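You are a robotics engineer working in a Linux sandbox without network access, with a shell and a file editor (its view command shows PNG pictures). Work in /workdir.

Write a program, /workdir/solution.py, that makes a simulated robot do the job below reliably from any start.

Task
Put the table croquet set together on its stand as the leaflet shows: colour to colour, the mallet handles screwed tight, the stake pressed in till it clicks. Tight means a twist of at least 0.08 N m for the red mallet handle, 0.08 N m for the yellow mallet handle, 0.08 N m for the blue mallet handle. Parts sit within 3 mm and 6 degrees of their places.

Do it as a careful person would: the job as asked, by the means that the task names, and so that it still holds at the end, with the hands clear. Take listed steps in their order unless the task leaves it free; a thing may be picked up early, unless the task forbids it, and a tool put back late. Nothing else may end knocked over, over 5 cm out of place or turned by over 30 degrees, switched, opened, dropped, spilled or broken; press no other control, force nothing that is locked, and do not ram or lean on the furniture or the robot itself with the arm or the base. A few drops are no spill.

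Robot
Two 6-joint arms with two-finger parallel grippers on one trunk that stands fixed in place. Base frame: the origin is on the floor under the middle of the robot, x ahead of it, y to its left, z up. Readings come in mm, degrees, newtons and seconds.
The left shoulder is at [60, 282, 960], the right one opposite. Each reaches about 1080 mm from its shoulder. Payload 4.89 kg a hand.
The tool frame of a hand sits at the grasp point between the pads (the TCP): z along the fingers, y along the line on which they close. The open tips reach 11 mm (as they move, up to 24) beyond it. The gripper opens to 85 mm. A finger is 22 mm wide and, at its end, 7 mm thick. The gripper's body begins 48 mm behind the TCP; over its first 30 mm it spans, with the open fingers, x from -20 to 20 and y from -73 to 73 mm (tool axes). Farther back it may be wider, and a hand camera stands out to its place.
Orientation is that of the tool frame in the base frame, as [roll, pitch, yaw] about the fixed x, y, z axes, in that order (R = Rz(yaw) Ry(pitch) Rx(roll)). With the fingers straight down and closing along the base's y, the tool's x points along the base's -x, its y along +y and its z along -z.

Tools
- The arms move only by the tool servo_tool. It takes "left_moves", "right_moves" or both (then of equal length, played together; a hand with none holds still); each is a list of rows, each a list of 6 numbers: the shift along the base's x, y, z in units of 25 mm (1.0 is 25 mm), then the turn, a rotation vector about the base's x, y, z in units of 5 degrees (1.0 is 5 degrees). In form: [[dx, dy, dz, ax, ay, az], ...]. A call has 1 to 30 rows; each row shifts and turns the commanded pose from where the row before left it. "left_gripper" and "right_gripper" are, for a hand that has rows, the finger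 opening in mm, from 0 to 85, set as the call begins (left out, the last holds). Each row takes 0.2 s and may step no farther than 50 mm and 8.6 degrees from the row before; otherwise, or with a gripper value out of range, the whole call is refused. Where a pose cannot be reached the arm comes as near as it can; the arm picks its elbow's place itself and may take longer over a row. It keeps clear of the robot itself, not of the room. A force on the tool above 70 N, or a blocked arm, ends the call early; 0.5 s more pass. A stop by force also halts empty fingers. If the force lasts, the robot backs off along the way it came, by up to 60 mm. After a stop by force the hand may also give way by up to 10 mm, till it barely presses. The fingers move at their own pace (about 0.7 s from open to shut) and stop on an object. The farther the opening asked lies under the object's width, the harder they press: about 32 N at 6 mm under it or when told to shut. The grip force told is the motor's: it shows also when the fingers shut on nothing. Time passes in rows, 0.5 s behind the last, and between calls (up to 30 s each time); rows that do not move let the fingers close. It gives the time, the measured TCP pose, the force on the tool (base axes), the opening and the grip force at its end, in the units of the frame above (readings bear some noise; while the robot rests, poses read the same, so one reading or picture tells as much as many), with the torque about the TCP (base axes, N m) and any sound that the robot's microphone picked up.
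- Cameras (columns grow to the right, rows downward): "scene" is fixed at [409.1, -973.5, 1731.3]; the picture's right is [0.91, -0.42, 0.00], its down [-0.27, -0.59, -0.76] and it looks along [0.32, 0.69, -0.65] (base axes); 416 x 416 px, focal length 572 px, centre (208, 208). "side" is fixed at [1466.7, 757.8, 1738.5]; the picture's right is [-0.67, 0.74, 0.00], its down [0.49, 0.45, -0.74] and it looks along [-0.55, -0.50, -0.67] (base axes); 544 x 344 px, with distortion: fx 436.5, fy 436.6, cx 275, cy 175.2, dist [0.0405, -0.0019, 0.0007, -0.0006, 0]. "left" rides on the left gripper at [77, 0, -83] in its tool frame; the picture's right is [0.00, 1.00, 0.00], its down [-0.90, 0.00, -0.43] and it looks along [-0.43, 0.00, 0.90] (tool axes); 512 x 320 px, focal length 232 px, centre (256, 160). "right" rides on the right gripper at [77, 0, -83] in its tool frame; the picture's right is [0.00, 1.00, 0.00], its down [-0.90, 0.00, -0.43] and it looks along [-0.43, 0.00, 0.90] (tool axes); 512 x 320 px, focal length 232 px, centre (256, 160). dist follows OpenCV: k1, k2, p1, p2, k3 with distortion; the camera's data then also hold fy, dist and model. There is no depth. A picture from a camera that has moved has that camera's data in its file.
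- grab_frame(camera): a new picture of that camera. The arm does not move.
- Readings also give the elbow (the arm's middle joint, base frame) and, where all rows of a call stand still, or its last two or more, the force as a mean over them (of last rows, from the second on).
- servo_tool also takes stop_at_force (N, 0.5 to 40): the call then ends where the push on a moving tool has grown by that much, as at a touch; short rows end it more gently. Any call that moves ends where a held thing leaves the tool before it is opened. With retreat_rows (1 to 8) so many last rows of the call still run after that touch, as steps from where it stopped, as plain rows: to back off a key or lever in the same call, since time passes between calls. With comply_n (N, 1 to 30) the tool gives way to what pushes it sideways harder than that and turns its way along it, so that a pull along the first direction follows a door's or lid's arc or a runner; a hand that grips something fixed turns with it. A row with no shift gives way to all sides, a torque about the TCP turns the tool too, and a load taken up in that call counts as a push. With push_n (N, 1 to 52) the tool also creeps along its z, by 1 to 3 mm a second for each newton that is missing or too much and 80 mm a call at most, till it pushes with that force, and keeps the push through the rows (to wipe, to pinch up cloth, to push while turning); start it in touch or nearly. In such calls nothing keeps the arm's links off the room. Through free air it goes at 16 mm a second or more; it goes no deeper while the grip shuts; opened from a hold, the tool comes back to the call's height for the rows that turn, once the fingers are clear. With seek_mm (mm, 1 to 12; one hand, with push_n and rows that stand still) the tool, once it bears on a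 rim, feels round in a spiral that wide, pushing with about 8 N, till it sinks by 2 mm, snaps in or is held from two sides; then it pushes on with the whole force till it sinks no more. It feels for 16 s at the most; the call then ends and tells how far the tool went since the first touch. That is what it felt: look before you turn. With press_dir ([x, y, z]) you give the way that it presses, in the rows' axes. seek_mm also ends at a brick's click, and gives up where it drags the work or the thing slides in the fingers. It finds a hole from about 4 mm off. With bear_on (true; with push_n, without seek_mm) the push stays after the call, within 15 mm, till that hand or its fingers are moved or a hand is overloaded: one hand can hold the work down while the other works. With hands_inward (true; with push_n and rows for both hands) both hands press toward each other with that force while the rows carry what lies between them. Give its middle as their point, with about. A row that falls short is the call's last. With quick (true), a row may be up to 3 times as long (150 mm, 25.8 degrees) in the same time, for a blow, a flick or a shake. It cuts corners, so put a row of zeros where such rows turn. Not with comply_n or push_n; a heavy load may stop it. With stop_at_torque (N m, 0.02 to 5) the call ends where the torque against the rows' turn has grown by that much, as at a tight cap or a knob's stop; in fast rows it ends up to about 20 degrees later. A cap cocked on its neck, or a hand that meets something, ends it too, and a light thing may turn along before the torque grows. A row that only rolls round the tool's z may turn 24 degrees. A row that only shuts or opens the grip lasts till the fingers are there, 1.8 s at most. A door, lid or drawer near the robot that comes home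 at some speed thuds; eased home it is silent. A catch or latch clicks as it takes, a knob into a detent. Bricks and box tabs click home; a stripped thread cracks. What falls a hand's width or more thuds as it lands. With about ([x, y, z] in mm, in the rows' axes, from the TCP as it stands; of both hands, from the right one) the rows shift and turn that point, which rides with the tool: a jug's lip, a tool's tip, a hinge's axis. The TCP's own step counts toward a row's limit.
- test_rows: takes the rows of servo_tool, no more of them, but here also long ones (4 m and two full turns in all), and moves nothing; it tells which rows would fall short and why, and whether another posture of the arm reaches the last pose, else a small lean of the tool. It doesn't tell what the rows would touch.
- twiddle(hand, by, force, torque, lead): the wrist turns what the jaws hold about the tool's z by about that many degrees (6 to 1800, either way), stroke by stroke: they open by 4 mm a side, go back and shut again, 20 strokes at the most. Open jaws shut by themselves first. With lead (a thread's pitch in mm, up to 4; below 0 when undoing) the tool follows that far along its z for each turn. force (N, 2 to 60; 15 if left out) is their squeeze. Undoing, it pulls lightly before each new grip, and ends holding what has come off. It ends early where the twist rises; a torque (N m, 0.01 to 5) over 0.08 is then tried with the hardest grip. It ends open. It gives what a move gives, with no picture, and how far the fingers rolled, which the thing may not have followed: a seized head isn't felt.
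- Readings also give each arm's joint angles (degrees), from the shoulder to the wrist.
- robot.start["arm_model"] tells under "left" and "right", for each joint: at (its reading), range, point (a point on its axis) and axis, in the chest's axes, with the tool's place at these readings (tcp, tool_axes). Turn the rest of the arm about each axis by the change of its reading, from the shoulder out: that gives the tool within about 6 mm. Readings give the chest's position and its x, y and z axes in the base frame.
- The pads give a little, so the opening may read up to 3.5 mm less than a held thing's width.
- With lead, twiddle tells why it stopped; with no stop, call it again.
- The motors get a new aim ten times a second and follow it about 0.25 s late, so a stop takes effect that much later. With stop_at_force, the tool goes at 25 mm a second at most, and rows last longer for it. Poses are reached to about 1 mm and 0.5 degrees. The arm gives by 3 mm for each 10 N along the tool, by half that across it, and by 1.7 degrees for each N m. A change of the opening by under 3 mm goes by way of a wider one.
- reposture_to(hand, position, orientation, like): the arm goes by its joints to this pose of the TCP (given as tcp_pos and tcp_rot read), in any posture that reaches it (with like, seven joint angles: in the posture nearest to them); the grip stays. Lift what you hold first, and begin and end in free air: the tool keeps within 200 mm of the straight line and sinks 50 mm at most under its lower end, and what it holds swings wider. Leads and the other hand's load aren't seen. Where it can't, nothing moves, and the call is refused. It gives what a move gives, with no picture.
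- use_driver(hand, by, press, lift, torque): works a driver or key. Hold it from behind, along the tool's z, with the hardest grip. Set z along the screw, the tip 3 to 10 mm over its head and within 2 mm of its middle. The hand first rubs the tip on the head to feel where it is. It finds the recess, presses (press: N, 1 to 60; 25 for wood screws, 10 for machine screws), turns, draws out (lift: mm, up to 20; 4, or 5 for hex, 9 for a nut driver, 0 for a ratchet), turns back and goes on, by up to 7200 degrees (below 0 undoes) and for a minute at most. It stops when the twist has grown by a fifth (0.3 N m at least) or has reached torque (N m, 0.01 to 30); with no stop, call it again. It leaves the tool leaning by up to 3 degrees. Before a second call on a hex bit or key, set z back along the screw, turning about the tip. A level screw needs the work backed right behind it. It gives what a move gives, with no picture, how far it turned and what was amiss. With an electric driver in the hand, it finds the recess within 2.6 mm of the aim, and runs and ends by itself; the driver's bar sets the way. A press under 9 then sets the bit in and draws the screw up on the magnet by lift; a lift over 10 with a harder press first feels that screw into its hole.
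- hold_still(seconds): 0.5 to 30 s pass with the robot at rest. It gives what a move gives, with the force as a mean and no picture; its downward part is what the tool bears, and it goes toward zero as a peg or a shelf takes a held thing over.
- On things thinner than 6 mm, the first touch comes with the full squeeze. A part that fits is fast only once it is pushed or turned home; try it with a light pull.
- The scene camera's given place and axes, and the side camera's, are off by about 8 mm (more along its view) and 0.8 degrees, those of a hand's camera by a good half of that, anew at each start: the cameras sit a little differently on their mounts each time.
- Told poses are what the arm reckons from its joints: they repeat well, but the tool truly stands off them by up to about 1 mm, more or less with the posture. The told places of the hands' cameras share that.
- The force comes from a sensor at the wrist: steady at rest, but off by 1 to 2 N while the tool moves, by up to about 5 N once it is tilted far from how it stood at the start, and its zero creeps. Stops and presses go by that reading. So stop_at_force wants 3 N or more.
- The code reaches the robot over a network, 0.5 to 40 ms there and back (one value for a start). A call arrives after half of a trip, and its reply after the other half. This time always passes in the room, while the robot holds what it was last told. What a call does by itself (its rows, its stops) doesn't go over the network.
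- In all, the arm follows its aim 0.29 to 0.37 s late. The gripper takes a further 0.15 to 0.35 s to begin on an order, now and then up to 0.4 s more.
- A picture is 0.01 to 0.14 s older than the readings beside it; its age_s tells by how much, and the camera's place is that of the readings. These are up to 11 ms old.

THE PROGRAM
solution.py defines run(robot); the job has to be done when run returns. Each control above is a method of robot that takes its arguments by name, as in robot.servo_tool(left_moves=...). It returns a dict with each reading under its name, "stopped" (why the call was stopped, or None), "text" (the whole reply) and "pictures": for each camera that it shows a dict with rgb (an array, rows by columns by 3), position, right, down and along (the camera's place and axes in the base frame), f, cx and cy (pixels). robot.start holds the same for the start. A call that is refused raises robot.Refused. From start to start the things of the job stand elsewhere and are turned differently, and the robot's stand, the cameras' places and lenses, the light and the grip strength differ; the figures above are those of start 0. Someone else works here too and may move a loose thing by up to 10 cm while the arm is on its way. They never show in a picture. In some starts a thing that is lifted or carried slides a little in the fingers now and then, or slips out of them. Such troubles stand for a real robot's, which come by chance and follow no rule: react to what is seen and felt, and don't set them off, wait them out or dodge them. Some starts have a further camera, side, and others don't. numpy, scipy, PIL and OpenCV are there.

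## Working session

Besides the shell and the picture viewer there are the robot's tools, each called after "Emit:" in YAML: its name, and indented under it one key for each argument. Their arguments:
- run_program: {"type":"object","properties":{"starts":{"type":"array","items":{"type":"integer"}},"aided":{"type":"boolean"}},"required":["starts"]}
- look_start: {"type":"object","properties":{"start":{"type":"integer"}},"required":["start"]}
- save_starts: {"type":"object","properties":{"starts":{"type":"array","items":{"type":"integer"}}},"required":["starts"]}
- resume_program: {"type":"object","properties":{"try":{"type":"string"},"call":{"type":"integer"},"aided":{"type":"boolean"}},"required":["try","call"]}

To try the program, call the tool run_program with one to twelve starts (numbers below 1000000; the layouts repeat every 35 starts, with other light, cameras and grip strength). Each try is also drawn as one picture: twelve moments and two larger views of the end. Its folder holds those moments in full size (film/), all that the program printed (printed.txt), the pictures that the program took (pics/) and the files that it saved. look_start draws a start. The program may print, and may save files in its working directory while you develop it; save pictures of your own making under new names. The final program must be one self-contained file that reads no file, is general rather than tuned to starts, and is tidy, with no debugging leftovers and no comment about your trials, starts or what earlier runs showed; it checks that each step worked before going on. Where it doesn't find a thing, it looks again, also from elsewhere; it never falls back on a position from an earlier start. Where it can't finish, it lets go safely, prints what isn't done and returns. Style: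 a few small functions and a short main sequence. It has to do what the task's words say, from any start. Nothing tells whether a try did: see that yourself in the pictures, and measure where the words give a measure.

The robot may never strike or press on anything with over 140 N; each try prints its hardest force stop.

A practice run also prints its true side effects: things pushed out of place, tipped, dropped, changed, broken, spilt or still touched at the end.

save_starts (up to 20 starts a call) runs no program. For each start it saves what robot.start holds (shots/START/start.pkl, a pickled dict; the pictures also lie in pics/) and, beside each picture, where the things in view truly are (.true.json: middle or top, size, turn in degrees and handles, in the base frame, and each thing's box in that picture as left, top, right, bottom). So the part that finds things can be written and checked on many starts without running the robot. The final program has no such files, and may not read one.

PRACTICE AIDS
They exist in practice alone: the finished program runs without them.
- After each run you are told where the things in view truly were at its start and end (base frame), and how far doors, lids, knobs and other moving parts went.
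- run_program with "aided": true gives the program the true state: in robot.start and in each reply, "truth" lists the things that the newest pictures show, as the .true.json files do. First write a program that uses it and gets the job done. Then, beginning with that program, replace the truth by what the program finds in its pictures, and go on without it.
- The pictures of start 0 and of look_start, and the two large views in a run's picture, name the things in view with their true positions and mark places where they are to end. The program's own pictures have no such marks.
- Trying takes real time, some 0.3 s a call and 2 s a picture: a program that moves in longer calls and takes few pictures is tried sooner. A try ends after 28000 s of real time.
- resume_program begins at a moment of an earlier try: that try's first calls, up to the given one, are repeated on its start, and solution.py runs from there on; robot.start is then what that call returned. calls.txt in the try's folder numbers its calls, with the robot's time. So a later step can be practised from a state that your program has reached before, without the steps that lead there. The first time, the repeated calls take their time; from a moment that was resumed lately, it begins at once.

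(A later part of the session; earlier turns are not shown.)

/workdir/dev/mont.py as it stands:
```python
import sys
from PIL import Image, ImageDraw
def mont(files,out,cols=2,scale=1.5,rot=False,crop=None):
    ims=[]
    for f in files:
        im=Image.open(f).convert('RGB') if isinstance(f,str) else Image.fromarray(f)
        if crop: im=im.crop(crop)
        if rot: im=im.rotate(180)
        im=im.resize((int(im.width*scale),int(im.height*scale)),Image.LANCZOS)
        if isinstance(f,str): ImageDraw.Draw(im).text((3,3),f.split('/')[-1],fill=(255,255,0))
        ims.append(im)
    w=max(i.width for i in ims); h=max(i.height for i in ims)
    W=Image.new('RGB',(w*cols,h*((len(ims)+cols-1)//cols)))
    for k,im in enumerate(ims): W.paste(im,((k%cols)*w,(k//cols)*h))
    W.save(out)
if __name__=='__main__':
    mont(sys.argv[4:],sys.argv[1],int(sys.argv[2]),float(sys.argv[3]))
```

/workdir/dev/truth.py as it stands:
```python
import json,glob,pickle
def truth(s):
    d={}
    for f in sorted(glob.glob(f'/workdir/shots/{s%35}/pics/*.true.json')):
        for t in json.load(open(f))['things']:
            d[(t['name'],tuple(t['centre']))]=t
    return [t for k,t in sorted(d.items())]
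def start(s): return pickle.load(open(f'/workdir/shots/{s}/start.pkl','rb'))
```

```bash
cd /workdir/dev; cat src/c_motion.py src/d_find.py
```

```text
# ------------------------------------------------------------------ moving

class Arm:
    """One arm with its hand and camera. Both arms share the latest readings."""

    def __init__(self, robot, readings, side):
        self.robot, self.readings, self.side = robot, readings, side
        self.sign = 1 if side == "left" else -1
        self.base = np.array([60, 420 * self.sign, 960.0])
        self.home = shift(660, 460 * self.sign, 1090) @ DOWN
        self.mount, self.tint, self.calibrated = np.eye(4), None, False
        self.load = None    # the part in the fingers and the tool's pose in its frame

    @property
    def pose(self):
        pose = shift(*self.readings[f"{self.side}_tcp_pos"])
        pose[:3, :3] = Rotation.from_euler("xyz", self.readings[f"{self.side}_tcp_rot"], degrees=True).as_matrix()
        return pose

    @property
    def opening(self):
        return self.readings[f"{self.side}_opening"]

    def call(self, control, **arguments):
        try:
            reply = getattr(self.robot, control)(**arguments)
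        except self.robot.Refused as refusal:
            raise Trouble(f"{control} was refused: {refusal}") from None
        self.readings.update(reply)
        return reply

    def view(self):
        picture = self.call("grab_frame", camera=self.side)["pictures"][self.side]
        view = View(picture, self.pose, self.opening, self.mount, self.tint)
        self.tint = view.tint
        return view

    def rows(self, rows, opening=None, **options):
        if opening is not None:
            options[f"{self.side}_gripper"] = float(np.clip(opening, 0, 85))
        return self.call("servo_tool", **{f"{self.side}_moves": [list(map(float, row)) for row in rows]}, **options)

    def grip(self, opening):
        self.rows([np.zeros(6)], opening)

    def follow(self, poses, opening=None, **options):
        """Pass through poses, a row for each. Gives the last reply."""
        for first in range(0, len(poses), 29):
            way = [self.pose, *poses[first:first + 29]]
            steps = [step(a, b) for a, b in zip(way, way[1:])]
            reply = self.rows([np.r_[d / 25, w / 5] for d, w in steps] + [np.zeros(6)], opening, **options)
            opening = None
            if self.load and self.opening < self.load[0].width - 8:
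                self.load = None
                raise Trouble("it slipped out of the fingers")
            if reply["stopped"]:
                break
        return reply

    def line(self, goal, pace=20, **options):
        """Go straight to a pose, by rows of at most pace mm."""
        start = self.pose
        d, w = step(start, goal)
        count = int(max(norm(d) / pace, norm(w) / 6)) + 1
        return self.follow([shift(*start[:3, 3] + d * s) @ turn(*w * s) @ shift(*-start[:3, 3]) @ start
                            for s in np.arange(1, count + 1) / count], **options)

    def settle(self, goal, within=0.6):
        """Go straight to a pose and take out what the arm is off by."""
        for _ in range(3):
            d, w = step(self.pose, goal)
            if norm(d) < within and norm(w) < 0.6:
                return
            self.line(goal)

    def wrist(self, poses):
        """For tool poses: the arm's heading and the axis across it, the wrist's middle and the wrist link's way."""
        middle = poses[:, :3, 3] - 242 * poses[:, :3, 2]
        x, y = (middle - self.base)[:, :2].T
        heading = np.arctan2(y, x) + self.sign * np.arcsin(133 / np.maximum(np.hypot(x, y), 134))
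        across = np.c_[-np.sin(heading), np.cos(heading), np.zeros(len(poses))]
        link = np.cross(poses[:, :3, 2], across)
        return heading, across, middle, link / (norm(link, axis=1, keepdims=True) + 1e-9)

    def strain(self, poses):
        """How near tool poses are to the arm's limits: 0 is easy, 1 or more cannot be done."""
        _, across, middle, link = self.wrist(poses)
        stretch = norm(middle - 100 * link + 133 * self.sign * across - self.base, axis=1)
        roll, sideways = angle(-poses[:, :3, 0], link), abs((poses[:, :3, 2] * across).sum(1))
        return np.max([(stretch - 770) / 40, (380 - stretch) / 60, (roll - 138) / 33, (sideways - 0.6) / 0.3], 0).clip(0)

    def links(self, poses):
        """Spheres along the wrist, the forearm and the upper arm, for each tool pose."""
        _, across, middle, link = self.wrist(poses)
        inward = -133 * self.sign * across
        bend = middle - 100 * link
        way = bend - inward - self.base
        stretch = norm(way, axis=1, keepdims=True)
        along = np.minimum((425 ** 2 - 392 ** 2 + stretch ** 2) / (2 * stretch), 425)
        elbow = self.base + (along * way + np.sqrt(425 ** 2 - along ** 2) * np.cross(way, across)) / stretch
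        chain = ((middle, bend, 52), (bend, bend - inward, 52), (bend - inward, elbow, 50), (elbow + inward, self.base + inward, 65))
        return np.stack([np.c_[a + (b - a) * s, np.full(len(a), r)] for a, b, r in chain for s in np.linspace(0, 1, 5)], 1)

    def unfold(self, pose):
        """A pose as position, lean and yaw, the yaw such that it changes smoothly within the wrist's range."""
        heading, _, _, link = self.wrist(pose[None])
        axis = np.cross(-UP, pose[:3, 2])
        lean = axis / (norm(axis) + 1e-9) * angle(-UP, pose[:3, 2])
        level = turn(*-lean) @ pose @ DOWN
        roll = np.arctan2(link[0] @ pose[:3, 1], -link[0] @ pose[:3, 0])
        near = np.degrees(heading[0] - roll)
        yaw = near + (np.degrees(np.arctan2(level[1, 0], level[0, 0])) - near + 180) % 360 - 180
        return np.r_[pose[:3, 3], lean[:2], yaw]


def fold(points):
    """The poses for rows of position, lean and yaw."""
    zero = np.zeros((len(points), 1))
    rotation = Rotation.from_rotvec(np.c_[points[:, 3:5], zero], degrees=True) * Rotation.from_euler("z", points[:, 5:], degrees=True)
    poses = np.tile(np.eye(4), (len(points), 1, 1))
    poses[:, :3, :3], poses[:, :3, 3] = rotation.as_matrix(), points[:, :3]
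    return poses @ DOWN


def extent(change):
    """How many path samples a change of position, lean and yaw takes."""
    return np.maximum(norm(change[..., :3], axis=-1) / 12, norm(change[..., 3:], axis=-1) / 3.5)


def between(*points):
    """Path samples along straight lines through some points, without the first."""
    return np.vstack([np.linspace(a, b, int(extent(b - a)) + 2)[1:] for a, b in zip(points, points[1:])])


class Bench:
    """The arms and what is known about the things on the table."""

    def __init__(self, robot):
        readings = dict(robot.start)
        self.left, self.right = self.arms = [Arm(robot, readings, side) for side in ("left", "right")]
        self.stand, self.parts = make_stand(), make_parts()
        self.room = None    # for each cell of the table, how far off the nearest thing or edge is
        self.walls = np.array([950.0, 625.0])   # where the leaflet and the furniture to the left may begin
        self.mirages = []   # kinds and places at which a close look found nothing
        self.random = np.random.default_rng(0)

    def other(self, arm):
        return self.left if arm is self.right else self.right

    def holder(self):
        return next((arm for arm in self.arms if arm.load), None)

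    def known(self):
        return [part for part in self.parts if part.pose is not None]

    def seat(self, part):
        return self.stand.pose @ part.seat

    def set_stand(self, pose):
        for part in self.parts:
            if part.mounted:
                part.pose = pose @ inv(self.stand.pose) @ part.pose
        self.stand.pose = pose

    def clearance(self, arm, poses, opening, ignore=(), floor=TABLE + 35, laden=True):
        """For tool poses, how far the arm and its load stay from everything else."""
        spheres = beads(finger_blocks(opening) + HAND_BLOCKS)
        if arm.load and laden:
            part, hold = arm.load
            load = beads(part.blocks)
            spheres = np.vstack([spheres, np.c_[carried(inv(hold), load[:, :3]), load[:, 3]]])
            ignore = [*ignore, part]
        links = arm.links(poses)
        points = np.concatenate([carried(poses, spheres[:, :3]), links[..., :3]], 1)
        radii = np.r_[spheres[:, 3], links[0, :, 3]]
        x, y, z = np.moveaxis(points, -1, 0)
        walls = np.maximum(np.minimum(self.walls[0] + 0.45 * (z - TABLE) - x, self.walls[1] - y), z - 1005)
        gaps = np.minimum(walls, radii + 4 * (z - radii - floor))
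        for thing in [self.stand, *self.known()]:
            if thing.pose is not None and thing not in ignore:
                local = carried(inv(thing.pose), points)
                for block in thing.blocks:
                    corner = min(*block[3:], {"stand": 1, "head": 4}.get(thing.kind, 16))
                    outside = (abs(local - block[:3]) - block[3:] + corner).clip(0)
                    gaps = np.minimum(gaps, np.sqrt((outside ** 2).sum(-1)) - corner)
        return (gaps - radii).min(1)

    def apart(self, arm, poses):
        """For tool poses, how far the two arms stay from each other."""
        def spheres(arm, poses):
            hand = np.concatenate([carried(poses, np.array([[15, 0, -50.0], [20, 0, -130]])), np.full((len(poses), 2, 1), 90)], 2)
            return np.concatenate([hand, arm.links(poses)], 1)
        mine, its = spheres(arm, poses)[:, :, None], spheres(self.other(arm), self.other(arm).pose[None])
        return (norm(mine[..., :3] - its[..., :3], axis=-1) - mine[..., 3] - its[..., 3]).min((1, 2))

    def route(self, arm, goal, opening):
        """Path samples to a pose that keep clear of everything. Trees of clear lines grow from both ends till they meet."""
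        start, end = arm.unfold(arm.pose), arm.unfold(goal)
        ends = fold(np.array([start, end]))
        slack = self.clearance(arm, ends, opening) - 1
        limit, spacing = max(1, arm.strain(ends).max() + 0.02), min(20, self.apart(arm, ends).min() - 5)
        edge = min(640, start[0] - 1, end[0] - 1)       # the way stays over the table

        def fine(points):
            poses = fold(points)
            need = np.min([slack[i] + 2 * extent(points - point) for i, point in enumerate((start, end))], 0).clip(max=18)
            return (points[:, 0].min() > edge and arm.strain(poses).max() < limit and self.apart(arm, poses).min() > spacing
                    and (self.clearance(arm, poses, opening) >= need).all())

        def joined(a, b):
            return fine(between(a, b)[::-5]) and fine(between(a, b))

        def shortened(chain):
            reached = next(i for i in range(len(chain) - 1, 0, -1) if i == 1 or joined(chain[0], chain[i]))
            return chain[:1] + (shortened(chain[reached:]) if reached < len(chain) - 1 else chain[-1:])

        def vias():
            for height, point in itertools.product(np.arange(max(start[2], end[2]) + 30, 1140, 30), (start, end)):
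                yield np.r_[point[:2], height, point[3:]]
            for scale in np.geomspace(0.5, 2, 2000) * self.random.uniform(0.3, 1, 2000):
                point = start + (end - start) * self.random.uniform(-0.3, 1.3, 2).clip(0, 1).repeat(3)
                yield point + scale * self.random.normal((-40, 0, 120, 0, 0, 0), (70, 70, 60, 10, 10, 15))

        if joined(start, end):
            return between(start, end)
        trees = [[start]], [[end]]
        for via in (via for via in vias() if fine(via[None])):
            chains = [min(tree, key=lambda chain: extent(via - chain[-1])) + [via] for tree in trees]
            reached = [joined(*chain[-2:]) for chain in chains]
            if all(reached):
                return between(*shortened(chains[0] + chains[1][-2::-1]))
            for tree, chain in itertools.compress(zip(trees, chains), reached):
                tree.append(chain)
        raise Trouble("there is no clear way for the arm")

    def travel(self, arm, goal, opening=None):
        """Take a hand to a pose through free air, the other arm out of the way."""
        if norm(goal[:3, 3] - arm.home[:3, 3]) > 1 and self.apart(arm, fold(between(arm.unfold(arm.pose), arm.unfold(goal)))).min() < 100:
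            self.park(self.other(arm))
        if opening is not None and opening < arm.opening - 3:
            arm.grip(opening)
        path = self.route(arm, goal, max(arm.opening, opening or 0))
        reply = arm.follow(fold(path)[::-2][::-1], opening if opening and opening > arm.opening + 3 else None)
        if reply["stopped"] or norm(step(arm.pose, goal)[0]) > 10:
            raise Trouble(f"the {arm.side} arm did not get there ({reply['stopped']})")

    def park(self, arm):
        if norm(step(arm.pose, arm.home)[0]) > 10:
            self.travel(arm, arm.home)

    def viewpoint(self, arm, point, distance, yaw=0):
        """A clear pose from which the camera sees a point, near to a distance and to a yaw from the arm's heading."""
        heading = np.degrees(np.arctan2(*(point - arm.base)[1::-1]))
        options = np.array(list(itertools.product(range(-150, 151, 15), (0, 40, 80, 130), (0, 15, 30), (0, 50, 100))))
        poses = np.array([shift(*point) @ turn(z=heading) @ shift(-back) @ turn(y=-lean) @ turn(z=roll) @ DOWN
                          @ shift(0.33 * (distance + far) - 77, 0, 83 - 0.94 * (distance + far))
                          for roll, far, lean, back in options])
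        strain = arm.strain(poses)
        cost = abs(options - (yaw, 0, 0, 0)) @ (0.1, 0.04, 0.15, 0.05) + 3 * strain + 100 * (strain > 0.9)
        best = np.argsort(cost)[:120]
        clear = self.clearance(arm, poses[best], arm.opening) > 18
        if cost[best[clear.argmax()]] > 100 or not clear.any():
            raise Trouble("there is no place to look from")
        return poses[best[clear.argmax()]]

    def look(self, arm, point, distance, yaw=0):
        self.travel(arm, self.viewpoint(arm, point, distance, yaw))
        return arm.view()

    def nearest_arm(self, point):
        return min(self.arms, key=lambda arm: norm(point - arm.base))


# ------------------------------------------------------------------ finding things

POSTS = {"left": ((680, 100), (800, 300), (680, 480)), "right": ((680, -100), (820, -300), (680, -450))}
SURE, FAIR = 0.4, 0.3       # scores for a thing that may be anywhere and for one that is expected


def scan(bench, offset):
    """For each free arm, pictures of its half of the table from above."""
    return {arm: [photograph(bench, arm, shift(*np.add(post, offset), 1090) @ DOWN) for post in POSTS[arm.side]]
            for arm in bench.arms if not arm.load}


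def photograph(bench, arm, pose):
    bench.travel(arm, pose, opening=0)
    return arm.view()


def nearest_views(views, point):
    far = [norm(view.camera[:3, 3] - point) + 1000 * (1 - sample(view.open, view.project(point[None]))[0]) for view in views]
    return [view for view, distance in zip(views, far) if distance < 1.75 * min(far)]


def search(bench, views, part):
    """The best pose at which pictures show a part, and its score. Places that misled before come last."""
    def merit(found):
        misled = any(kind == part.kind and norm(point - part.centre(found[0])) < 20 for kind, point in bench.mirages)
        return min(found[1], SURE) if misled else found[1]

    stand = None if part is bench.stand else bench.stand.pose
    return max((refine(nearest_views(views, part.anchor(guess)), part, guess) for guess in guesses(views, part, stand)),
               key=merit, default=(None, 0))


def calibrate(bench, arm, far):
    """Find how a hand's camera sits on its mount, from far and near pictures of the stand."""
    stand = bench.stand
    views = far + [bench.look(arm, stand.pose[:3, 3], 270, yaw) for yaw in (-75, 75)]
    seen = [search(bench, [view], stand) for view in views]
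    seen = [pose if score > FAIR else stand.pose for pose, score in seen]
    pose, change = fit(views, stand, stand.pose, stand.pose, (12, 12, 0, 0, 0, 3, 5, 5, 7, 0.7, 0.7, 0.7), (12, 6, 3, 2, 2), seen)
    for view in views:
        view.camera = view.camera @ change
    if min(match([view], stand, pose) for view in (views[0], *views[-2:])) < 0.5:
        raise Trouble("the pictures of the stand disagree")
    arm.mount, arm.calibrated, stand.pose = change, True, pose


def survey(bench, wanted):
    """Find the stand and the loose parts; look again from elsewhere while a wanted one is missing."""
    missing = [] if bench.holder() else [part for part in bench.parts if not part.mounted]
    for offset in ((0, 0), (-30, 70), (30, -70)):
        pictures = scan(bench, offset + bench.random.uniform(-15, 15, 2))
        pose, score = max((search(bench, far[:1], bench.stand) for far in pictures.values()), key=lambda found: found[1])
        if score < FAIR:
            continue
        bench.set_stand(pose)
        for arm, far in pictures.items():
            if not arm.calibrated:
                calibrate(bench, arm, far)
        missing = find_parts(bench, sum(pictures.values(), []), missing)
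        if not set(missing) & set(wanted):
            return
    raise Trouble("it was not found")


def find_parts(bench, views, parts):
    """Find parts, the big ones first, leaving out of the pictures what is explained. Gives those not found."""
    bench.room = free_room(bench, views)
    for part in parts:
        part.pose = None
    for part in parts:
        pose, score = in_seat(bench, nearest_views(views, bench.seat(part)[:3, 3]), part)
        if score > SURE and part.kind != "head":
            part.pose, part.mounted = pose, True
    views = [view.without(bench.known()) for view in views]
    loose = [part for part in parts if not part.mounted]
    for part in sorted(loose, key=lambda part: part.kind in ("ball", "stake", "hoop")):
        pose, score = search(bench, views, part)
        if score > SURE:
            part.pose = pose
            bench.walls = np.maximum(bench.walls, part.centre()[:2] + (40, 70))
            views = [view.without([part]) for view in views]
    hoops = [part for part in bench.parts if part.kind == "hoop" and not part.mounted]
    poses = sorted((hoop.pose for hoop in hoops), key=lambda pose: 1e9 if pose is None else norm(step(pose, bench.stand.pose)[0]))
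    for hoop, pose in zip(hoops, poses):
        hoop.pose = pose
    return [part for part in bench.parts if part.pose is None]


def free_room(bench, views):
    """For each 5 mm cell of the table, the distance to the nearest thing or edge, the stand aside."""
    grid = table_grid(5)
    free = np.max([sample(view.paint["table"] * view.open, view.project(grid)) for view in views], 0) > 0.5
    free = free & (grid[..., 0] < bench.walls[0]) | over(bench.stand.pose, grid, 12)
    free = cv2.morphologyEx(np.uint8(free), cv2.MORPH_CLOSE, np.ones((2, 2), np.uint8))
    return 5 * cv2.distanceTransform(np.pad(free, 1), cv2.DIST_L2, 5)[1:-1, 1:-1]


def see(bench, view, part):
    """Take the place of the stand or of a loose part from a close picture."""
    rest = view.without([other for other in bench.known() if other is not part])
    pose, score = refine([rest if part is bench.stand else view], part, part.pose)
    if score < 0.55:
        pose, score = max((pose, score + 0.05), search(bench, [rest], part), key=lambda found: found[1])
    if score < SURE - 0.05 * (part is bench.stand):
        bench.mirages.append((part.kind, part.centre()))
        raise Trouble(f"the {part.kind} is not where it was")
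    if part is bench.stand:
        bench.set_stand(pose)
    part.pose = pose


def see_load(arm, view):
    """Take from a picture how a part sits between the fingers. Most likely it has not slid."""
    part, hold = arm.load
    pinch, pose = view.tool @ shift(z=10), view.tool @ inv(hold)
    turns = np.array({"ball": (0, 0, 0), "head": (0.3, 0.4, 0.7), "hoop": (0.3, 1, 3)}.get(part.kind, (0.3, 1, 0.7)))
    poses = [fit([view], part, pose, pinch, (1, 0.4, 1, *turns), (4, 2, 2))[0]]
    for slid, swung in itertools.product((0, 9), (0, -8, 8) if turns[1] >= 1 else (0,)):
        start = pinch @ shift(z=slid) @ turn(y=swung) @ inv(pinch) @ pose
        poses.append(fit([view], part, start, pinch, (2, 0.4, 4, *turns * (1, 4, 2)), (10, 5, 2, 2))[0])
    pose, score = likeliest([view], part, poses, 0.13)
    part.pose = pose if score > FAIR else poses[0]
    arm.load = part, inv(part.pose) @ view.tool


def in_seat(bench, views, part):
    """The pose and score of a part in its seat, moved only as the seat lets it."""
    snug = (0.5, 0.5, 0.5, 0.3, 0.3, 0.5)
    ways = {"handle": [(shift(z=-9), snug, 3), (shift(), (0.5, 0.5, 1, 2, 2, 0), 12)],
            "hoop": [(turn(x=lean), (0.5, 0.5, 0.5, 4, 0.5, 0.5), 5) for lean in (0, -5, 5)],
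            "stake": [(shift(), snug, 3), (shift(z=8), (0.5, 0.5, 3, 1, 1, 0), 6)]}.get(part.kind, [(shift(), snug, 2)])
    seat = bench.seat(part)
    views = [view.without([other for other in bench.known() if other is not part and
                           norm(other.centre() - view.camera[:3, 3]) < norm(part.centre(seat) - view.camera[:3, 3])]) for view in views]
    return likeliest(views, part, [fit(views, part, seat @ start, seat, spread, (reach, 2, 2))[0] for start, spread, reach in ways])


def check(bench, view, part):
    """Make sure from a close picture that a part is in its seat. Gives its pose in the seat's frame."""
    see(bench, view, bench.stand)
    part.pose, score = in_seat(bench, [view], part)
    part.mounted = score > FAIR
    if not part.mounted:
        raise Trouble("it does not sit in its place")
    return inv(bench.seat(part)) @ part.pose
```

```bash
cd /workdir/dev; cat src/e_job.py; cat tail_log.py tail_job.py f.sh build.py
```

```text
# ------------------------------------------------------------------ taking and placing

LIFT, BACK = 45, 70
PLAY = {"hoop": 4, "stand": 12}     # how much wider than a part the fingers let go
SINK = {"head": (1.5, 4, 8), "ball": (1, 4, 5), "handle": (-2, 2.5, 4), "hoop": (4, 11, 12), "stake": (-4, 9, 20)}
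# over a part's seat: the height to lower it to, the height from which it is in, and the force to stop at


def best_tool(bench, arm, part, pose, hold, opening, twins):
    """The cheapest way to have a hold on a part at a pose, as cost and twin."""
    tools = pose @ twins @ hold
    stages = np.stack([tools, shift(z=LIFT) @ tools, tools @ shift(z=-BACK / 2), tools @ shift(z=-BACK)], 1)
    strain = arm.strain(stages.reshape(-1, 4, 4)).reshape(-1, 4).max(1)
    cost = 8 * strain + angle(tools[:, :3, 2], -UP) / 7 + angle(-tools[:, :3, 0], arm.wrist(tools)[3]) / 40
    cost[strain >= 1] = np.inf
    floor = TABLE + 20 if part is bench.stand else min(carried(pose, points)[:, 2].min() for points, _ in part.pieces)
    usable = np.isfinite(cost)
    if usable.any():
        riders = [other for other in bench.parts if other.mounted and part is bench.stand and pose is not part.pose]
        gap = bench.clearance(arm, stages[usable].reshape(-1, 4, 4), opening, [part, *riders], np.clip(floor, TABLE, TABLE + 20), False)
        gap = gap.reshape(-1, 4).min(1)
        cost[usable] += np.where(gap > 0, 1.5 * (10 - gap).clip(0), np.inf)
    return cost.min(), twins[cost.argmin()]


def plan(bench, part, goal):
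    """The arm, the hold and the finger opening with which a part can be taken and then put at a goal."""
    best = (np.inf,)
    arms = [arm for arm in bench.arms if not arm.load]
    for (hold, width, cost), arm, play in itertools.product(sorted(part.grips, key=lambda grip: grip[2]), arms, (18, 8)):
        cost += (18 - play) / 2 + norm(part.centre() - arm.base) / 50 - 12
        if cost < best[0]:
            taking, twin = best_tool(bench, arm, part, part.pose, hold, width + play, part.twins)
            if cost + taking < best[0]:
                cost += taking + best_tool(bench, arm, part, goal, hold, width + PLAY.get(part.kind, 8), part.twins)[0]
                best = min(best, (cost, arm, twin @ hold, width, width + play), key=lambda option: option[0])
    if not np.isfinite(best[0]):
        raise Trouble("no grip both takes and places it")
    return best[1:]


def approach(bench, part, goal):
    """Bring a suitable hand over a part, and see that the part is still there. Gives the plan."""
    for _ in range(4):
        arm, hold, width, opening = plan(bench, part, goal)
        bench.travel(arm, part.pose @ hold @ shift(z=-BACK), opening)
        see(bench, arm.view(), part)
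        if max(map(norm, step(arm.pose @ shift(z=BACK), part.pose @ hold))) < 9:
            return arm, hold, width, opening
    raise Trouble("the pictures of it disagree")


def grasp(bench, part, goal):
    """Close the fingers on a part. Gives the arm and its hold."""
    for _ in range(2):
        arm, hold, part.width, opening = approach(bench, part, goal)
        tool = part.pose @ hold
        arm.line(tool @ shift(z=-40))
        if not arm.line(tool, stop_at_force=6)["stopped"] or norm(step(arm.pose, tool)[0]) < 4:
            arm.grip(0)
            if part.width - 5 < arm.opening < part.width + 3:
                return arm, inv(part.pose) @ arm.pose
        withdraw(arm, opening)
    raise Trouble("the fingers did not close on it")


def withdraw(arm, opening):
    """Let go and draw the hand straight back."""
    arm.load = None
    arm.grip(opening)
    arm.line(arm.pose @ shift(z=-BACK))


def pick(bench, part, goal):
    arm, hold = grasp(bench, part, goal)
    arm.load = part, hold
    arm.line(shift(z=LIFT) @ arm.pose, pace=10)
    return arm


def line_up(bench, arm, part):
    """Bring a held part right over its seat, looking at both. Gives the tool's pose at the seat."""
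    cost, twin = best_tool(bench, arm, part, bench.seat(part), arm.load[1], part.width + PLAY.get(part.kind, 8), part.twins)
    if not np.isfinite(cost):
        raise Trouble("its place cannot be reached with this hold")
    arm.load = part, twin @ arm.load[1]
    bench.travel(arm, shift(z=LIFT) @ bench.seat(part) @ arm.load[1])
    for _ in range(5):
        view = arm.view()
        see_load(arm, view)
        see(bench, view, bench.stand)
        tool = bench.seat(part) @ arm.load[1]
        off = norm(step(arm.pose, shift(z=22) @ tool)[0])
        if off > LIFT:
            bench.travel(arm, shift(z=LIFT) @ tool)
        else:
            arm.settle(shift(z=22) @ tool)
        if off < 2.5:
            return tool
    raise Trouble("it could not be lined up with its place")


def place(bench, arm, part):
    """Lower a held part into its seat and let go. Where it stands on the rim, try a little to each side."""
    height, entered, force = SINK[part.kind]
    for aside in (0, 1.8, -1.8):
        tool = shift(*aside * bench.stand.pose[:3, 1]) @ line_up(bench, arm, part)
        arm.settle(shift(z=22) @ tool)
        part.clicked = "snap" in arm.line(shift(z=height) @ tool, pace=4, stop_at_force=force)["text"]
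        if arm.pose[2, 3] - tool[2, 3] < entered:
            part.pose, part.mounted = bench.seat(part), True
            return withdraw(arm, part.width + PLAY.get(part.kind, 8))
        arm.line(shift(z=22) @ tool)
    raise Trouble("it did not go in")


# ------------------------------------------------------------------ the stand

def overreach(bench, part, stands):
    """For poses of the stand, how hard it is to get at a part's seat: 0 is easy, 1 or more can hardly be done."""
    def easiest(arms, grips):
        twins = spins(min(len(part.twins), 8))
        holds = np.array([twin @ hold for hold, _, cost in grips if cost <= 2 for twin in twins])
        if part.kind in ("hoop", "stake"):      # the camera and the wrist have to stay away from the handles
            holds = holds[carried(holds, np.array([[82, 0, -93.0], [0, 0, -150]]))[..., 1].max(1) < 60]
        tools = (stands[:, None] @ shift(z=LIFT) @ part.seat @ holds).reshape(-1, 4, 4)
        return np.min([(arm.strain(tools) + angle(tools[:, :3, 2], -UP) / 60).reshape(len(stands), -1) for arm in arms], (0, 2))

    placing = easiest([bench.holder() or bench.nearest_arm(part.centre())], part.grips)
    return np.maximum(placing, easiest(bench.arms, part.touches)) if part.touches else placing


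def best_slide(bench, parts):
    """Poses along a free way over the table that brings some parts' seats into easier reach; none if there is no such way."""
    moves = np.array(list(itertools.product(range(-180, 41, 15), range(-180, 181, 15), range(-63, 64, 9))), float)
    ways = np.array([[shift(*move[:2] * share) @ bench.stand.pose @ turn(z=move[2] * share) for share in (0.25, 0.5, 0.75, 1)]
                     for move in moves])
    rim = np.array([(u, v, 0) for u in np.linspace(-135, 135, 19) for v in np.linspace(-77, 77, 11)])
    free = (sample(bench.room, (carried(ways, rim)[..., 1::-1] - WORK_AREA[0, ::-1]) / 5) > 7).all((1, 2))
    ends = np.array([bench.stand.pose, *ways[free, -1]])
    hard = {part: overreach(bench, part, ends).clip(0.4) for part in bench.known() if not part.mounted}
    cost = 200 * np.max([hard[part] for part in parts if part in hard], 0) + 60 * np.max(list(hard.values()), 0)
    best = np.argmin(cost + np.r_[-15, abs(moves[free]) @ (0.1, 0.1, 0.25)])
    return ways[free][best - 1] if best else []


def bring_stand_near(bench, part):
    """Slide the stand over the table where seats are beyond reach; for the last time before the handles go in."""
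    parts = [other for other in bench.known() if not other.mounted and part.kind in (other.kind, "handle")]
    if max(overreach(bench, other, bench.stand.pose[None])[0] for other in parts) < 0.8:
        return
    survey(bench, [part])
    way = best_slide(bench, parts)
    if len(way):
        arm, hold = grasp(bench, bench.stand, way[-1])
        for pose in way:
            if arm.line(pose @ hold, pace=6, stop_at_force=25)["stopped"]:
                break
        bench.set_stand(arm.pose @ inv(hold))
        withdraw(arm, bench.stand.width + PLAY["stand"])
        see(bench, arm.view(), bench.stand)


# ------------------------------------------------------------------ finishing

def confirm(bench, part):
    """Make sure that a part is in its seat, from where the hand is if that is near. Gives its pose in the seat's frame."""
    point = part.centre(bench.seat(part))
    near = [arm for arm in bench.arms if norm(arm.pose[:3, 3] - point) < 130]
    return check(bench, near[0].view() if near else bench.look(bench.nearest_arm(point), point, 200), part)


def hover(bench, part):
    """Bring a hand over a part on the stand, to work on it. Gives the arm and its pose in the seat's frame."""
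    options = []
    for arm, (hold, opening, cost) in itertools.product(bench.arms, part.touches):
        effort, twin = best_tool(bench, arm, part, bench.seat(part), hold, opening, part.twins)
        options.append((effort + cost + 5 * (norm(arm.pose[:3, 3] - part.centre()) > 250), arm, twin @ hold, opening))
    cost, arm, hold, opening = min(options, key=lambda option: option[0])
    if not np.isfinite(cost):
        raise Trouble("no hand can get at it")
    bench.travel(arm, bench.seat(part) @ hold @ shift(z=-BACK), opening)
    return arm, hold


def screw_tight(bench, part):
    """Turn a handle home till the twist has risen well over what is asked."""
    arm, hold = hover(bench, part)
    height = check(bench, arm.view(), part)[2, 3]
    arm.line(shift(z=height) @ bench.seat(part) @ hold, stop_at_force=6)
    for _ in range(4):
        stopped = arm.call("twiddle", hand=arm.side, by=720, force=20, lead=3, torque=0.13)["stopped"] or ""
        if stopped:
            break
    withdraw(arm, 34)
    twist = re.search(r"([\d.]+) N m", stopped)
    tight = float(twist[1]) >= 0.1 if twist else "torque asked" in stopped
    if check(bench, arm.view(), part)[2, 3] > -4.5 or not tight:
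        raise Trouble(f"it is not screwed home ({stopped})")


def straighten(bench, part):
    """Nudge the top of a leaning hoop just past upright, where it stays."""
    arm, hold = hover(bench, part)
    push, before = 12.8, 0
    for _ in range(7):
        lean = np.degrees(check(bench, arm.view(), part)[1, 2])
        if abs(lean) < 3:
            return
        push += 0.9 * np.sign(lean * before)
        seat, before = bench.seat(part), lean
        arm.line(seat @ hold, stop_at_force=4)
        arm.line(seat @ shift(y=-push * np.sign(lean)) @ hold, pace=2)
        arm.line(seat @ hold, pace=3)
        arm.line(seat @ hold @ shift(z=-BACK))
    raise Trouble("it still leans")


def press_home(bench, part):
    """Press on the stake's top with closed fingers, unless it has clicked already."""
    if not part.clicked:
        arm, hold = hover(bench, part)
        check(bench, arm.view(), part)
        seat = bench.seat(part)
        part.clicked = "snap" in arm.line(shift(z=-12) @ seat @ hold, pace=4, stop_at_force=25)["text"]
        arm.line(seat @ hold @ shift(z=-BACK))
    if confirm(bench, part)[2, 3] > 2 and not part.clicked:
        raise Trouble("it did not click")


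FINISH = {"head": confirm, "ball": confirm, "handle": screw_tight, "hoop": straighten, "stake": press_home}


# ------------------------------------------------------------------ the job

def install(bench, part):
    """Bring one part from wherever it is to its finished state."""
    if not part.mounted:
        bring_stand_near(bench, part)
        place(bench, bench.holder() or pick(bench, part, bench.seat(part)), part)
    FINISH[part.kind](bench, part)
    part.done = True


def persist(bench, part, tries=6):
    """Install a part, taking a fresh look at the table after each failure."""
    for attempt in range(tries):
        try:
            if attempt or part.pose is None:
                survey(bench, [part] if attempt else [other for other in bench.parts if not other.done])
            return install(bench, part)
        except Trouble as trouble:
            print(f"{part.name}: {trouble}")


def inspect(bench):
    """Look at the stand from two sides, and put each part that seems amiss back on the list."""
    middle = bench.stand.pose[:3, 3] + 60 * UP
    views = [bench.look(bench.nearest_arm(middle), middle, 300, yaw) for yaw in (-75, 75)]
    see(bench, views[0], bench.stand)
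    for part in bench.parts:
        if part.done and part.kind != "head":       # a handle that stands right tells of its head
            pose, score = in_seat(bench, views, part)
            part.done = score > SURE and angle(pose[:3, 2], UP) < 3.5


def run(robot):
    bench = Bench(robot)
    for part in bench.parts:
        persist(bench, part)
    inspect(bench)
    for part in bench.parts:
        if not part.done:
            persist(bench, part)
    for arm in bench.arms:
        bench.park(arm)
    print("Not done:", [part.name for part in bench.parts if not part.done])
# ---- DEV logging
import pickle as _pk, time as _time, traceback as _tb
np.set_printoptions(suppress=True, precision=1, linewidth=220)
_LOG = dict(views=[], notes=[]); _F = open('dev.log', 'w', buffering=1); _T0 = _time.time()
def note(*a): print(*a, file=_F)
class Spy:
    def __init__(s, robot): s.robot, s.start, s.Refused, s.n, s.truth = robot, robot.start, robot.Refused, 0, robot.start.get('truth')
    def __getattr__(s, name):
        def call(**kw):
            s.n += 1
            try: r = getattr(s.robot, name)(**kw)
            except s.robot.Refused as e: note('   REFUSED', name, e); raise
            h = kw.get('hand') or kw.get('camera') or ('left' if 'left_moves' in kw else 'right')
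            if name == 'grab_frame':
                s.truth = r.get('truth'); note(f'   #{s.n} pic {len(_LOG["views"])} {h}')
            else:
                opt = {k: (len(v) if 'moves' in k else round(v, 2) if isinstance(v, float) else v) for k, v in kw.items() if k != 'hand'}
                extra = [l[:200] for l in r['text'].split('\n') if l and not l.startswith(('t:', 'left_', 'right_', 'chest', 'left joints', 'right joints'))]
                note(f'   #{s.n} t{r["t"]:.0f}', '' if name == 'servo_tool' else name, *[f'{k}={v}'.replace('left_', 'L').replace('right_', 'R') for k, v in opt.items()], '->', r[h + '_tcp_pos'], [round(x) for x in r[h + '_tcp_rot']], 'F', r[h + '_force'], 'o', r[h + '_opening'], *extra)
            return r
        return call
_view = Arm.view
def _logged_view(self):
    v = _view(self)
    pic = self.readings['pictures'][self.side]
    v.index = len(_LOG['views'])
    _LOG['views'].append(dict(pic={k: pic[k] for k in ('rgb', 'position', 'right', 'down', 'along', 'f', 'cx', 'cy')}, tool=self.pose, opening=self.opening, mount=self.mount, tint=self.tint, side=self.side,
                              truth=self.robot.truth, load=self.load and (self.load[0].name, self.load[1]), poses={p.name: p.pose for p in [_B[0].stand, *_B[0].parts]}))
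    return v
Arm.view = _logged_view
_B = []
_init = Bench.__init__
def _bench_init(self, robot): _init(self, robot); _B.append(self)
Bench.__init__ = _bench_init
def logged(main):
    def run(robot):
        try: main(Spy(robot))
        except Exception: note(_tb.format_exc()); print(_tb.format_exc()[-600:])
        finally:
            note('real time', round(_time.time() - _T0), 'cpu', round(_time.process_time()))
            _LOG['mounts'] = {a.side: a.mount for a in _B[0].arms}
            _pk.dump(_LOG, open('log.pkl', 'wb'))
    return run
def _tname(part): return {'ball': part.name.replace('ball', 'croquet ball'), 'hoop': 'wire hoop', 'stake': 'striped stake', 'stand': 'croquet stand'}.get(part.kind, part.name)
def _err(part, pose=None):
    pose = part.pose if pose is None else pose
    if pose is None: return 'NONE'
    T = _B[0].left.robot.truth; c = part.centre(pose) + (0, 0, 8 * (part.kind == 'stand')); C = [t for t in T or [] if t['name'] == _tname(part)]
    tilt = round(float(angle(pose[:3, 2], UP)), 1)
    if not C: return f'at {c} tilt {tilt}'
    t = min(C, key=lambda t: norm(c - t['centre'])); yaw = (np.degrees(np.arctan2(pose[1, 0], pose[0, 0])) - t['yaw'] + 90) % 180 - 90
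    return f'at {c.round()} err {c - t["centre"]}' + (f' tilt {tilt}/{t["tilt"]}' if part.kind not in ('ball', 'stand') else '') + (f' dyaw {yaw:.1f}' if part.kind in ('head', 'hoop', 'stand') else '')
_scores = []
_likeliest = likeliest
def likeliest(views, part, poses, *m):
    r = _likeliest(views, part, poses, *m); _scores.append(round(float(r[1]), 2)); return r
def _wrap(name, after):
    f = globals()[name]
    def g(*a, **k):
        n = len(_scores); t = _time.process_time()
        try: r = f(*a, **k)
        except Trouble as e: note(name, 'TROUBLE', e, _scores[n:][-8:]); raise
        s = after(r, _scores[n:], *a)
        if s: note(name, s, f'[{_time.process_time() - t:.1f}s]' if _time.process_time() - t > 2 else '')
        return r
    globals()[name] = g
_wrap('see', lambda r, s, b, v, p: f'{p.name} {s} {_err(p)}')
_wrap('see_load', lambda r, s, a, v: f'{s} {_err(a.load[0])} hold {a.load[1][:3, 3]}')
_wrap('search', lambda r, s, b, v, p: f'{p.name} {s} ' + ('' if r[0] is None else str(p.centre(r[0]).round()) + ' tilt %.0f' % angle(r[0][:3, 2], UP)))
_wrap('calibrate', lambda r, s, b, a, f: f'{a.side} {a.mount[:3, 3]} {step(np.eye(4), a.mount)[1].round(2).tolist()}')
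_wrap('plan', lambda r, s, b, p, g: f'{p.name} {r[0].side} hold {r[1][:3, 3]} z {r[1][:3, 2].round(2).tolist()} w {r[2]} o {r[3]}')
_wrap('best_slide', lambda r, s, b, p: f'{len(r) and step(b.stand.pose, r[-1])}')
_wrap('in_seat', lambda r, s, b, v, p: (r[1] > 0.2 or p.mounted) and f'{p.name} {s} {(inv(b.seat(p)) @ r[0])[:3, 3]} lean {np.degrees((inv(b.seat(p)) @ r[0])[1, 2]):.1f} {_err(p, r[0])}')
class _Abort(Exception): pass
_fails = []
_MAXFAIL = 5
def _count(name):
    f = globals()[name]
    def g(bench, part):
        note('=====', name, getattr(part, 'name', ''), 'real', round(_time.time() - _T0))
        try: f(bench, part)
        except Trouble as e:
            note('FAILED', e); _fails.append(e)
            if len(_fails) >= _MAXFAIL: print('ABORT', e); raise _Abort()
            raise
    globals()[name] = g
_count('install'); _count('survey')
run = logged(run)
#!/bin/bash
# f.sh run range [quiet]
sed -n "$2p" /workdir/runs/$1/dev.log | sed 's/np.float64//g; s/array//g; s/mallet //; s/  */ /g; s/\[ /[/g; s/, /,/g; s/stop_at_force/sf/; s/moves=//; s/gripper=/g/' | awk -v q="$3" 'q==""||$0!~/^ #/||$0~/pic|stop|heard|twiddle/' | cut -c1-${W:-170}; echo
import sys,glob
src=''.join(open(f).read() for f in sorted(glob.glob('/workdir/dev/src/*.py')))
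for t in sys.argv[1:]: src+='\n\n'+open('/workdir/dev/'+t).read()
compile(src,'solution.py','exec')
open('/workdir/solution.py','w').write(src); print(src.count('\n'),'lines')
```

```bash
cd /workdir/dev; ls /workdir/runs | tail -12; r=$(ls /workdir/runs | grep 023_start118); grep -n "=====\|FAILED" /workdir/runs/$r/dev.log | cut -c1-120; cat t_log.py | head -60
```

```text
020_start8
021_start41
022_start105
022_start108
022_start119
022_start128
023_start112
023_start114
023_start116
023_start118
023_start154
023_start163
1:===== survey  real 0
53:===== install red mallet head real 89
77:===== install yellow mallet head real 126
102:===== install blue mallet head real 150
104:FAILED no grip both takes and places it
105:===== survey  real 150
133:===== install blue mallet head real 182
139:FAILED the head is not where it was
140:===== survey  real 195
168:===== install blue mallet head real 237
170:FAILED no grip both takes and places it
171:===== survey  real 237
198:===== install blue mallet head real 286
200:FAILED no grip both takes and places it
201:===== survey  real 286
228:===== install blue mallet head real 339
281:===== install red ball real 435
282:===== survey  real 435
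347:===== install yellow ball real 545
371:===== install blue ball real 574
399:===== install red mallet handle real 621
434:===== install yellow mallet handle real 795
474:===== install blue mallet handle real 969
512:===== install hoop 1 real 1151
567:===== install hoop 2 real 1227
593:===== install hoop 3 real 1260
620:===== install hoop 4 real 1301
647:===== install stake real 1342
649:FAILED no grip both takes and places it
import sys,time,pickle,glob
import numpy as np
np.set_printoptions(suppress=True,precision=1,linewidth=200,legacy='1.25')
exec(''.join(open(f).read() for f in sorted(glob.glob('/workdir/dev/src/*.py'))))
from mont import mont
def load(run): return pickle.load(open(glob.glob(f'/workdir/runs/{run}/log.pkl')[0],'rb'))
def getview(L,i,final=False):
    v=L['views'][i]; return View(v['pic'],v['tool'],v['opening'],L['mounts'][v['side']] if final else v['mount'],v['tint'])
def draw(v,items,scale=2,dim=True):
    im=v.rgb*(0.6+0.4*v.open[...,None]) if dim else v.rgb.copy()
    im=cv2.resize(im.clip(0,255).astype(np.uint8),None,fx=scale,fy=scale,interpolation=cv2.INTER_CUBIC)
    for part,pose in items:
        for P,_ in part.pieces:
            h=cv2.convexHull(v.project(carried(pose,P)).astype(np.float32)); cv2.polylines(im,[np.int32(((h+.5)*scale-.5).clip(-2000,4000)*16)],True,(255,0,255),1,cv2.LINE_AA,4)
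    return im
def paints(v):
    P=v.paint; im=np.zeros(v.rgb.shape)
    for k,c in dict(table=(0,70,0),wood=(60,30,0),pale=(200,140,100),red=(255,0,0),yellow=(255,255,0),blue=(0,60,255),white=(255,255,255)).items():
        m=P[k][...,None]; im=im*(1-m)+m*c
    return im.astype(np.uint8)
def alltruth(L,idx=None):
    d={}
    for i,v in enumerate(L['views']):
        if idx is None or i in idx:
            for t in v['truth'] or []: d[(t['name'],tuple(t['centre']))]=t
    return list(d.values())
def tname(part): return {'ball':part.name.replace('ball','croquet ball'),'hoop':'wire hoop','stake':'striped stake','stand':'croquet stand'}.get(part.kind,part.name)
def terr(part,pose,T):
    c=part.centre(pose)+(0,0,8*(part.kind=='stand')); C=[t for t in T if t['name']==tname(part)]
    if not C: return None,None
    t=min(C,key=lambda t:norm(c-t['centre'])); return c-t['centre'],t
PARTS={p.name:p for p in [make_stand(),*make_parts()]}
def crop(v,items,point,r=70,scale=3,h=None):
    c=v.project(np.array([point],float))[0]; h=h or r; x,y=int(np.clip(c[0],r,512-r)),int(np.clip(c[1],h,320-h))
    return draw(v,items,scale,False)[scale*(y-h):scale*(y+h),scale*(x-r):scale*(x+r)]
```

```bash
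cd /workdir/dev; W=200 ./f.sh 023_start118 28,52 q | grep -v "pic"; W=200 ./f.sh 023_start118 102,140 q | grep -v pic | grep -i "head\|FAIL\|TROUB"; W=200 ./f.sh 023_start118 160,282 q | grep -i "head\|FAIL\|TROUB"; W=200 ./f.sh 023_start118 640,660 q
```

```text
search stand [0.68,0.16,0.67,0.17,0.14,0.12] [839. -19. 750.] tilt 0 
search stand [0.51,0.47,0.2,0.21,0.09,0.11] [841. -24. 750.] tilt 0 
search stand [0.46,0.33,0.19,0.38,0.29,0.14] [836. -27. 750.] tilt 0 
search stand [0.55,0.34,0.34,0.06,0.06,0.07] [839. -17. 750.] tilt 0 
search stand [0.45,0.38,0.1,0.12,0.16,0.1] [841. -16. 750.] tilt 0 
calibrate right [0.1 2. -5.5] [0.22,0.32,0.36] [3.4s]
search red head [0.74,0.28,0.18,0.22,0.25,0.64] [786. 276. 757.] tilt 7 
search yellow head [0.78,0.47,0.31,0.31,0.25,0.22] [753. 201. 752.] tilt 0 
search blue head [0.67,0.61,0.68,0.27,0.62,0.27] [600. 491. 776.] tilt 90 
search red handle [0.87,0.32,0.32,0.29,0.29,0.24] [864. -271. 849.] tilt 0 
search yellow handle [0.91,0.16,0.2,0.17,0.18,0.18] [865. -150. 849.] tilt 0 
search blue handle [0.87,0.25,0.2,0.22,0.18,0.26] [865. -210. 849.] tilt 0 
search red ball [0.94,0.2,0.19,0.94,0.93,0.32] [622. 229. 756.] tilt 0 
search yellow ball [0.81,0.79,0.25,0.17,0.78,0.17] [909. 210. 756.] tilt 0 
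search blue ball [0.57,0.69,0.46,0.42,0.15,0.49] [896. 498. 760.] tilt 0 
search hoop 1 [0.63,0.63,0.63,0.44,0.44,0.17] [751. -295. 782.] tilt 0 
search hoop 2 [0.63,0.63,0.44,0.44,0.17,0.43] [751. -185. 782.] tilt 0 
search hoop 3 [0.63,0.44,0.44,0.17,0.43,0.25] [676. -296. 782.] tilt 0 
search hoop 4 [0.43,0.17,0.43,0.29,0.23,0.17] [676. -186. 782.] tilt 0 
search stake [0.6,0.32,0.36,0.21,0.2,0.27] [864. -331. 803.] tilt 0 

===== install blue head real 150
plan TROUBLE no grip both takes and places it []
FAILED no grip both takes and places it
search blue head [0.63,0.62,0.23,0.58,0.6,0.24] [598. 492. 776.] tilt 90 
===== install blue head real 182
plan blue head left hold [-12. 0. 20.8] z [0.5,0.0,-0.87] w 26 o 44 
search blue head [0.11,0.16,0.07,0.01,0.1,0.09] [598. 493. 777.] tilt 90 
see TROUBLE the head is not where it was [0.13,0.11,0.16,0.07,0.01,0.1,0.09]
FAILED the head is not where it was
===== install blue head real 237
plan TROUBLE no grip both takes and places it []
FAILED no grip both takes and places it
search blue head [0.66,0.58,0.63,0.71,0.54,0.22] [883. 503. 759.] tilt 14 
===== install blue head real 286
plan TROUBLE no grip both takes and places it []
FAILED no grip both takes and places it
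search blue head [0.47,0.49,0.45,0.51,0.3,0.29] [884. 503. 758.] tilt 12 
===== install blue head real 339
plan blue head left hold [0. 5.4 20.3] z [-0.0,-0.26,-0.97] w 66 o 84 
see blue head [0.6] at [885. 502. 758.] err [-1.4 2.3 -2.8] tilt 0.0/0 dyaw 0.2 
plan blue head left hold [0. 5.4 20.3] z [-0.0,-0.26,-0.97] w 66 o 84 
see blue head [0.87] at [886. 500. 761.] err [0.2 -0.3 0. ] tilt 4.2/0 dyaw -0.3 
in_seat blue head [0.71] [-0.3 -0.3 0.2] lean 0.0 at [923. 44. 773.] err [-0.4 0. 0.2] tilt 0.0/0 dyaw -0.2 
 #386 pic 105 right
see stand [0.92] at [737. 1. 758.] err [-1.3 -1.1 0.3] dyaw 0.0 
in_seat hoop 4 [0.75] [0. 0. 0.] lean 2.7 at [847. -44. 794.] err [-1.7 -1. -0.1] tilt 2.9/3 dyaw 0.0 
===== install stake real 1342
plan TROUBLE no grip both takes and places it []
FAILED no grip both takes and places it
Traceback (most recent call last):
 File "solution.py",line 1233,in g
 try: f(bench,part)
 ~^^^^^^^^^^^^^
 File "solution.py",line 1111,in install
 place(bench,bench.holder() or pick(bench,part,bench.seat(part)),part)
 ~~~~^^^^^^^^^^^^^^^^^^^^^^^^^^^^^^^
 File "solution.py",line 946,in pick
 arm,hold = grasp(bench,part,goal)
 ~~~~~^^^^^^^^^^^^^^^^^^^
 File "solution.py",line 927,in grasp
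```

```bash
cd /workdir/dev; for s in 154 116 114 112; do echo $s; grep -n "FAILED" /workdir/runs/023_start$s/dev.log | cut -c1-120; done; sed -n 60,100p t_log.py; cat t5.py | head -40
```

```text
154
131:FAILED it slipped out of the fingers
176:FAILED the pictures of it disagree
222:FAILED the pictures of it disagree
268:FAILED the pictures of it disagree
314:FAILED the pictures of it disagree
116
249:FAILED no grip both takes and places it
614:FAILED the hoop is not where it was
674:FAILED it does not sit in its place
696:FAILED no grip both takes and places it
716:FAILED no grip both takes and places it
114
523:FAILED it did not go in
527:FAILED it slipped out of the fingers
553:FAILED no grip both takes and places it
608:FAILED the hoop is not where it was
629:FAILED no grip both takes and places it
112
55:FAILED no grip both takes and places it
from t_log import *
from truth import start
class R: start=start(0)
def bench_at(L,i):
    b=Bench(R); Rr=L['views'][i]
    for p in [b.stand,*b.parts]: p.pose=Rr['poses'][p.name]
    return b
def true_bench(L,i):
    """bench with the stand fitted and only really mounted parts known"""
    b=bench_at(L,i); T=L['views'][i]['truth']; st=[t for t in T if t['name']=='croquet stand']
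    if not st or b.stand.pose is None: return None
    S=shift(*st[0]['centre'][:2],740)@turn(z=st[0]['yaw']); b.stand.pose=S
    for p in b.parts:
        e,t=terr(p,S@p.seat,T); p.mounted=e is not None and norm(e[:2])<4.5 and abs(e[2])<(11 if p.kind=='handle' else 3); p.t=t
        p.pose=S@p.seat@shift(z=-e[2]*(p.kind=='handle')) if p.mounted else None; p.e=e
    return b
if __name__=='__main__':
    L=load(sys.argv[1]); res={}; ss=[]
    for i,Rr in enumerate(L['views']):
        if Rr['tool'][2,3]>1075 or Rr['load']: continue
        b=true_bench(L,i)
        if b is None: continue
        v=getview(L,i)
        near=[p for p in b.parts if norm((b.seat(p)[:3,3]-v.tool[:3,3])[:2])<30]
        if not near: continue
        pose,sc=refine([v.without(b.known())],b.stand,b.stand.pose); ss.append(round(sc,2)); b.set_stand(pose)
        for p in b.parts:
            if norm((b.seat(p)[:3,3]-v.tool[:3,3])[:2])>100: continue
            pose,sc=in_seat(b,[v],p); loc=inv(b.seat(p))@pose
            x='%.2f'%sc
            if p.mounted and p.kind=='hoop': x+='(%.1f/%d)'%(np.degrees(loc[1,2]),p.t['tilt'])
            if p.mounted and p.kind=='handle': x+='(z%.0f/%.0f)'%(loc[2,3],-p.e[2])
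            if p.mounted and p in near or not p.mounted: res.setdefault((p.kind,p.mounted),[]).append(x)
    print('stand',ss)
    for k,x in sorted(res.items()): print(k,' '.join(x if k[1] else sorted(x)[-8:]))
```

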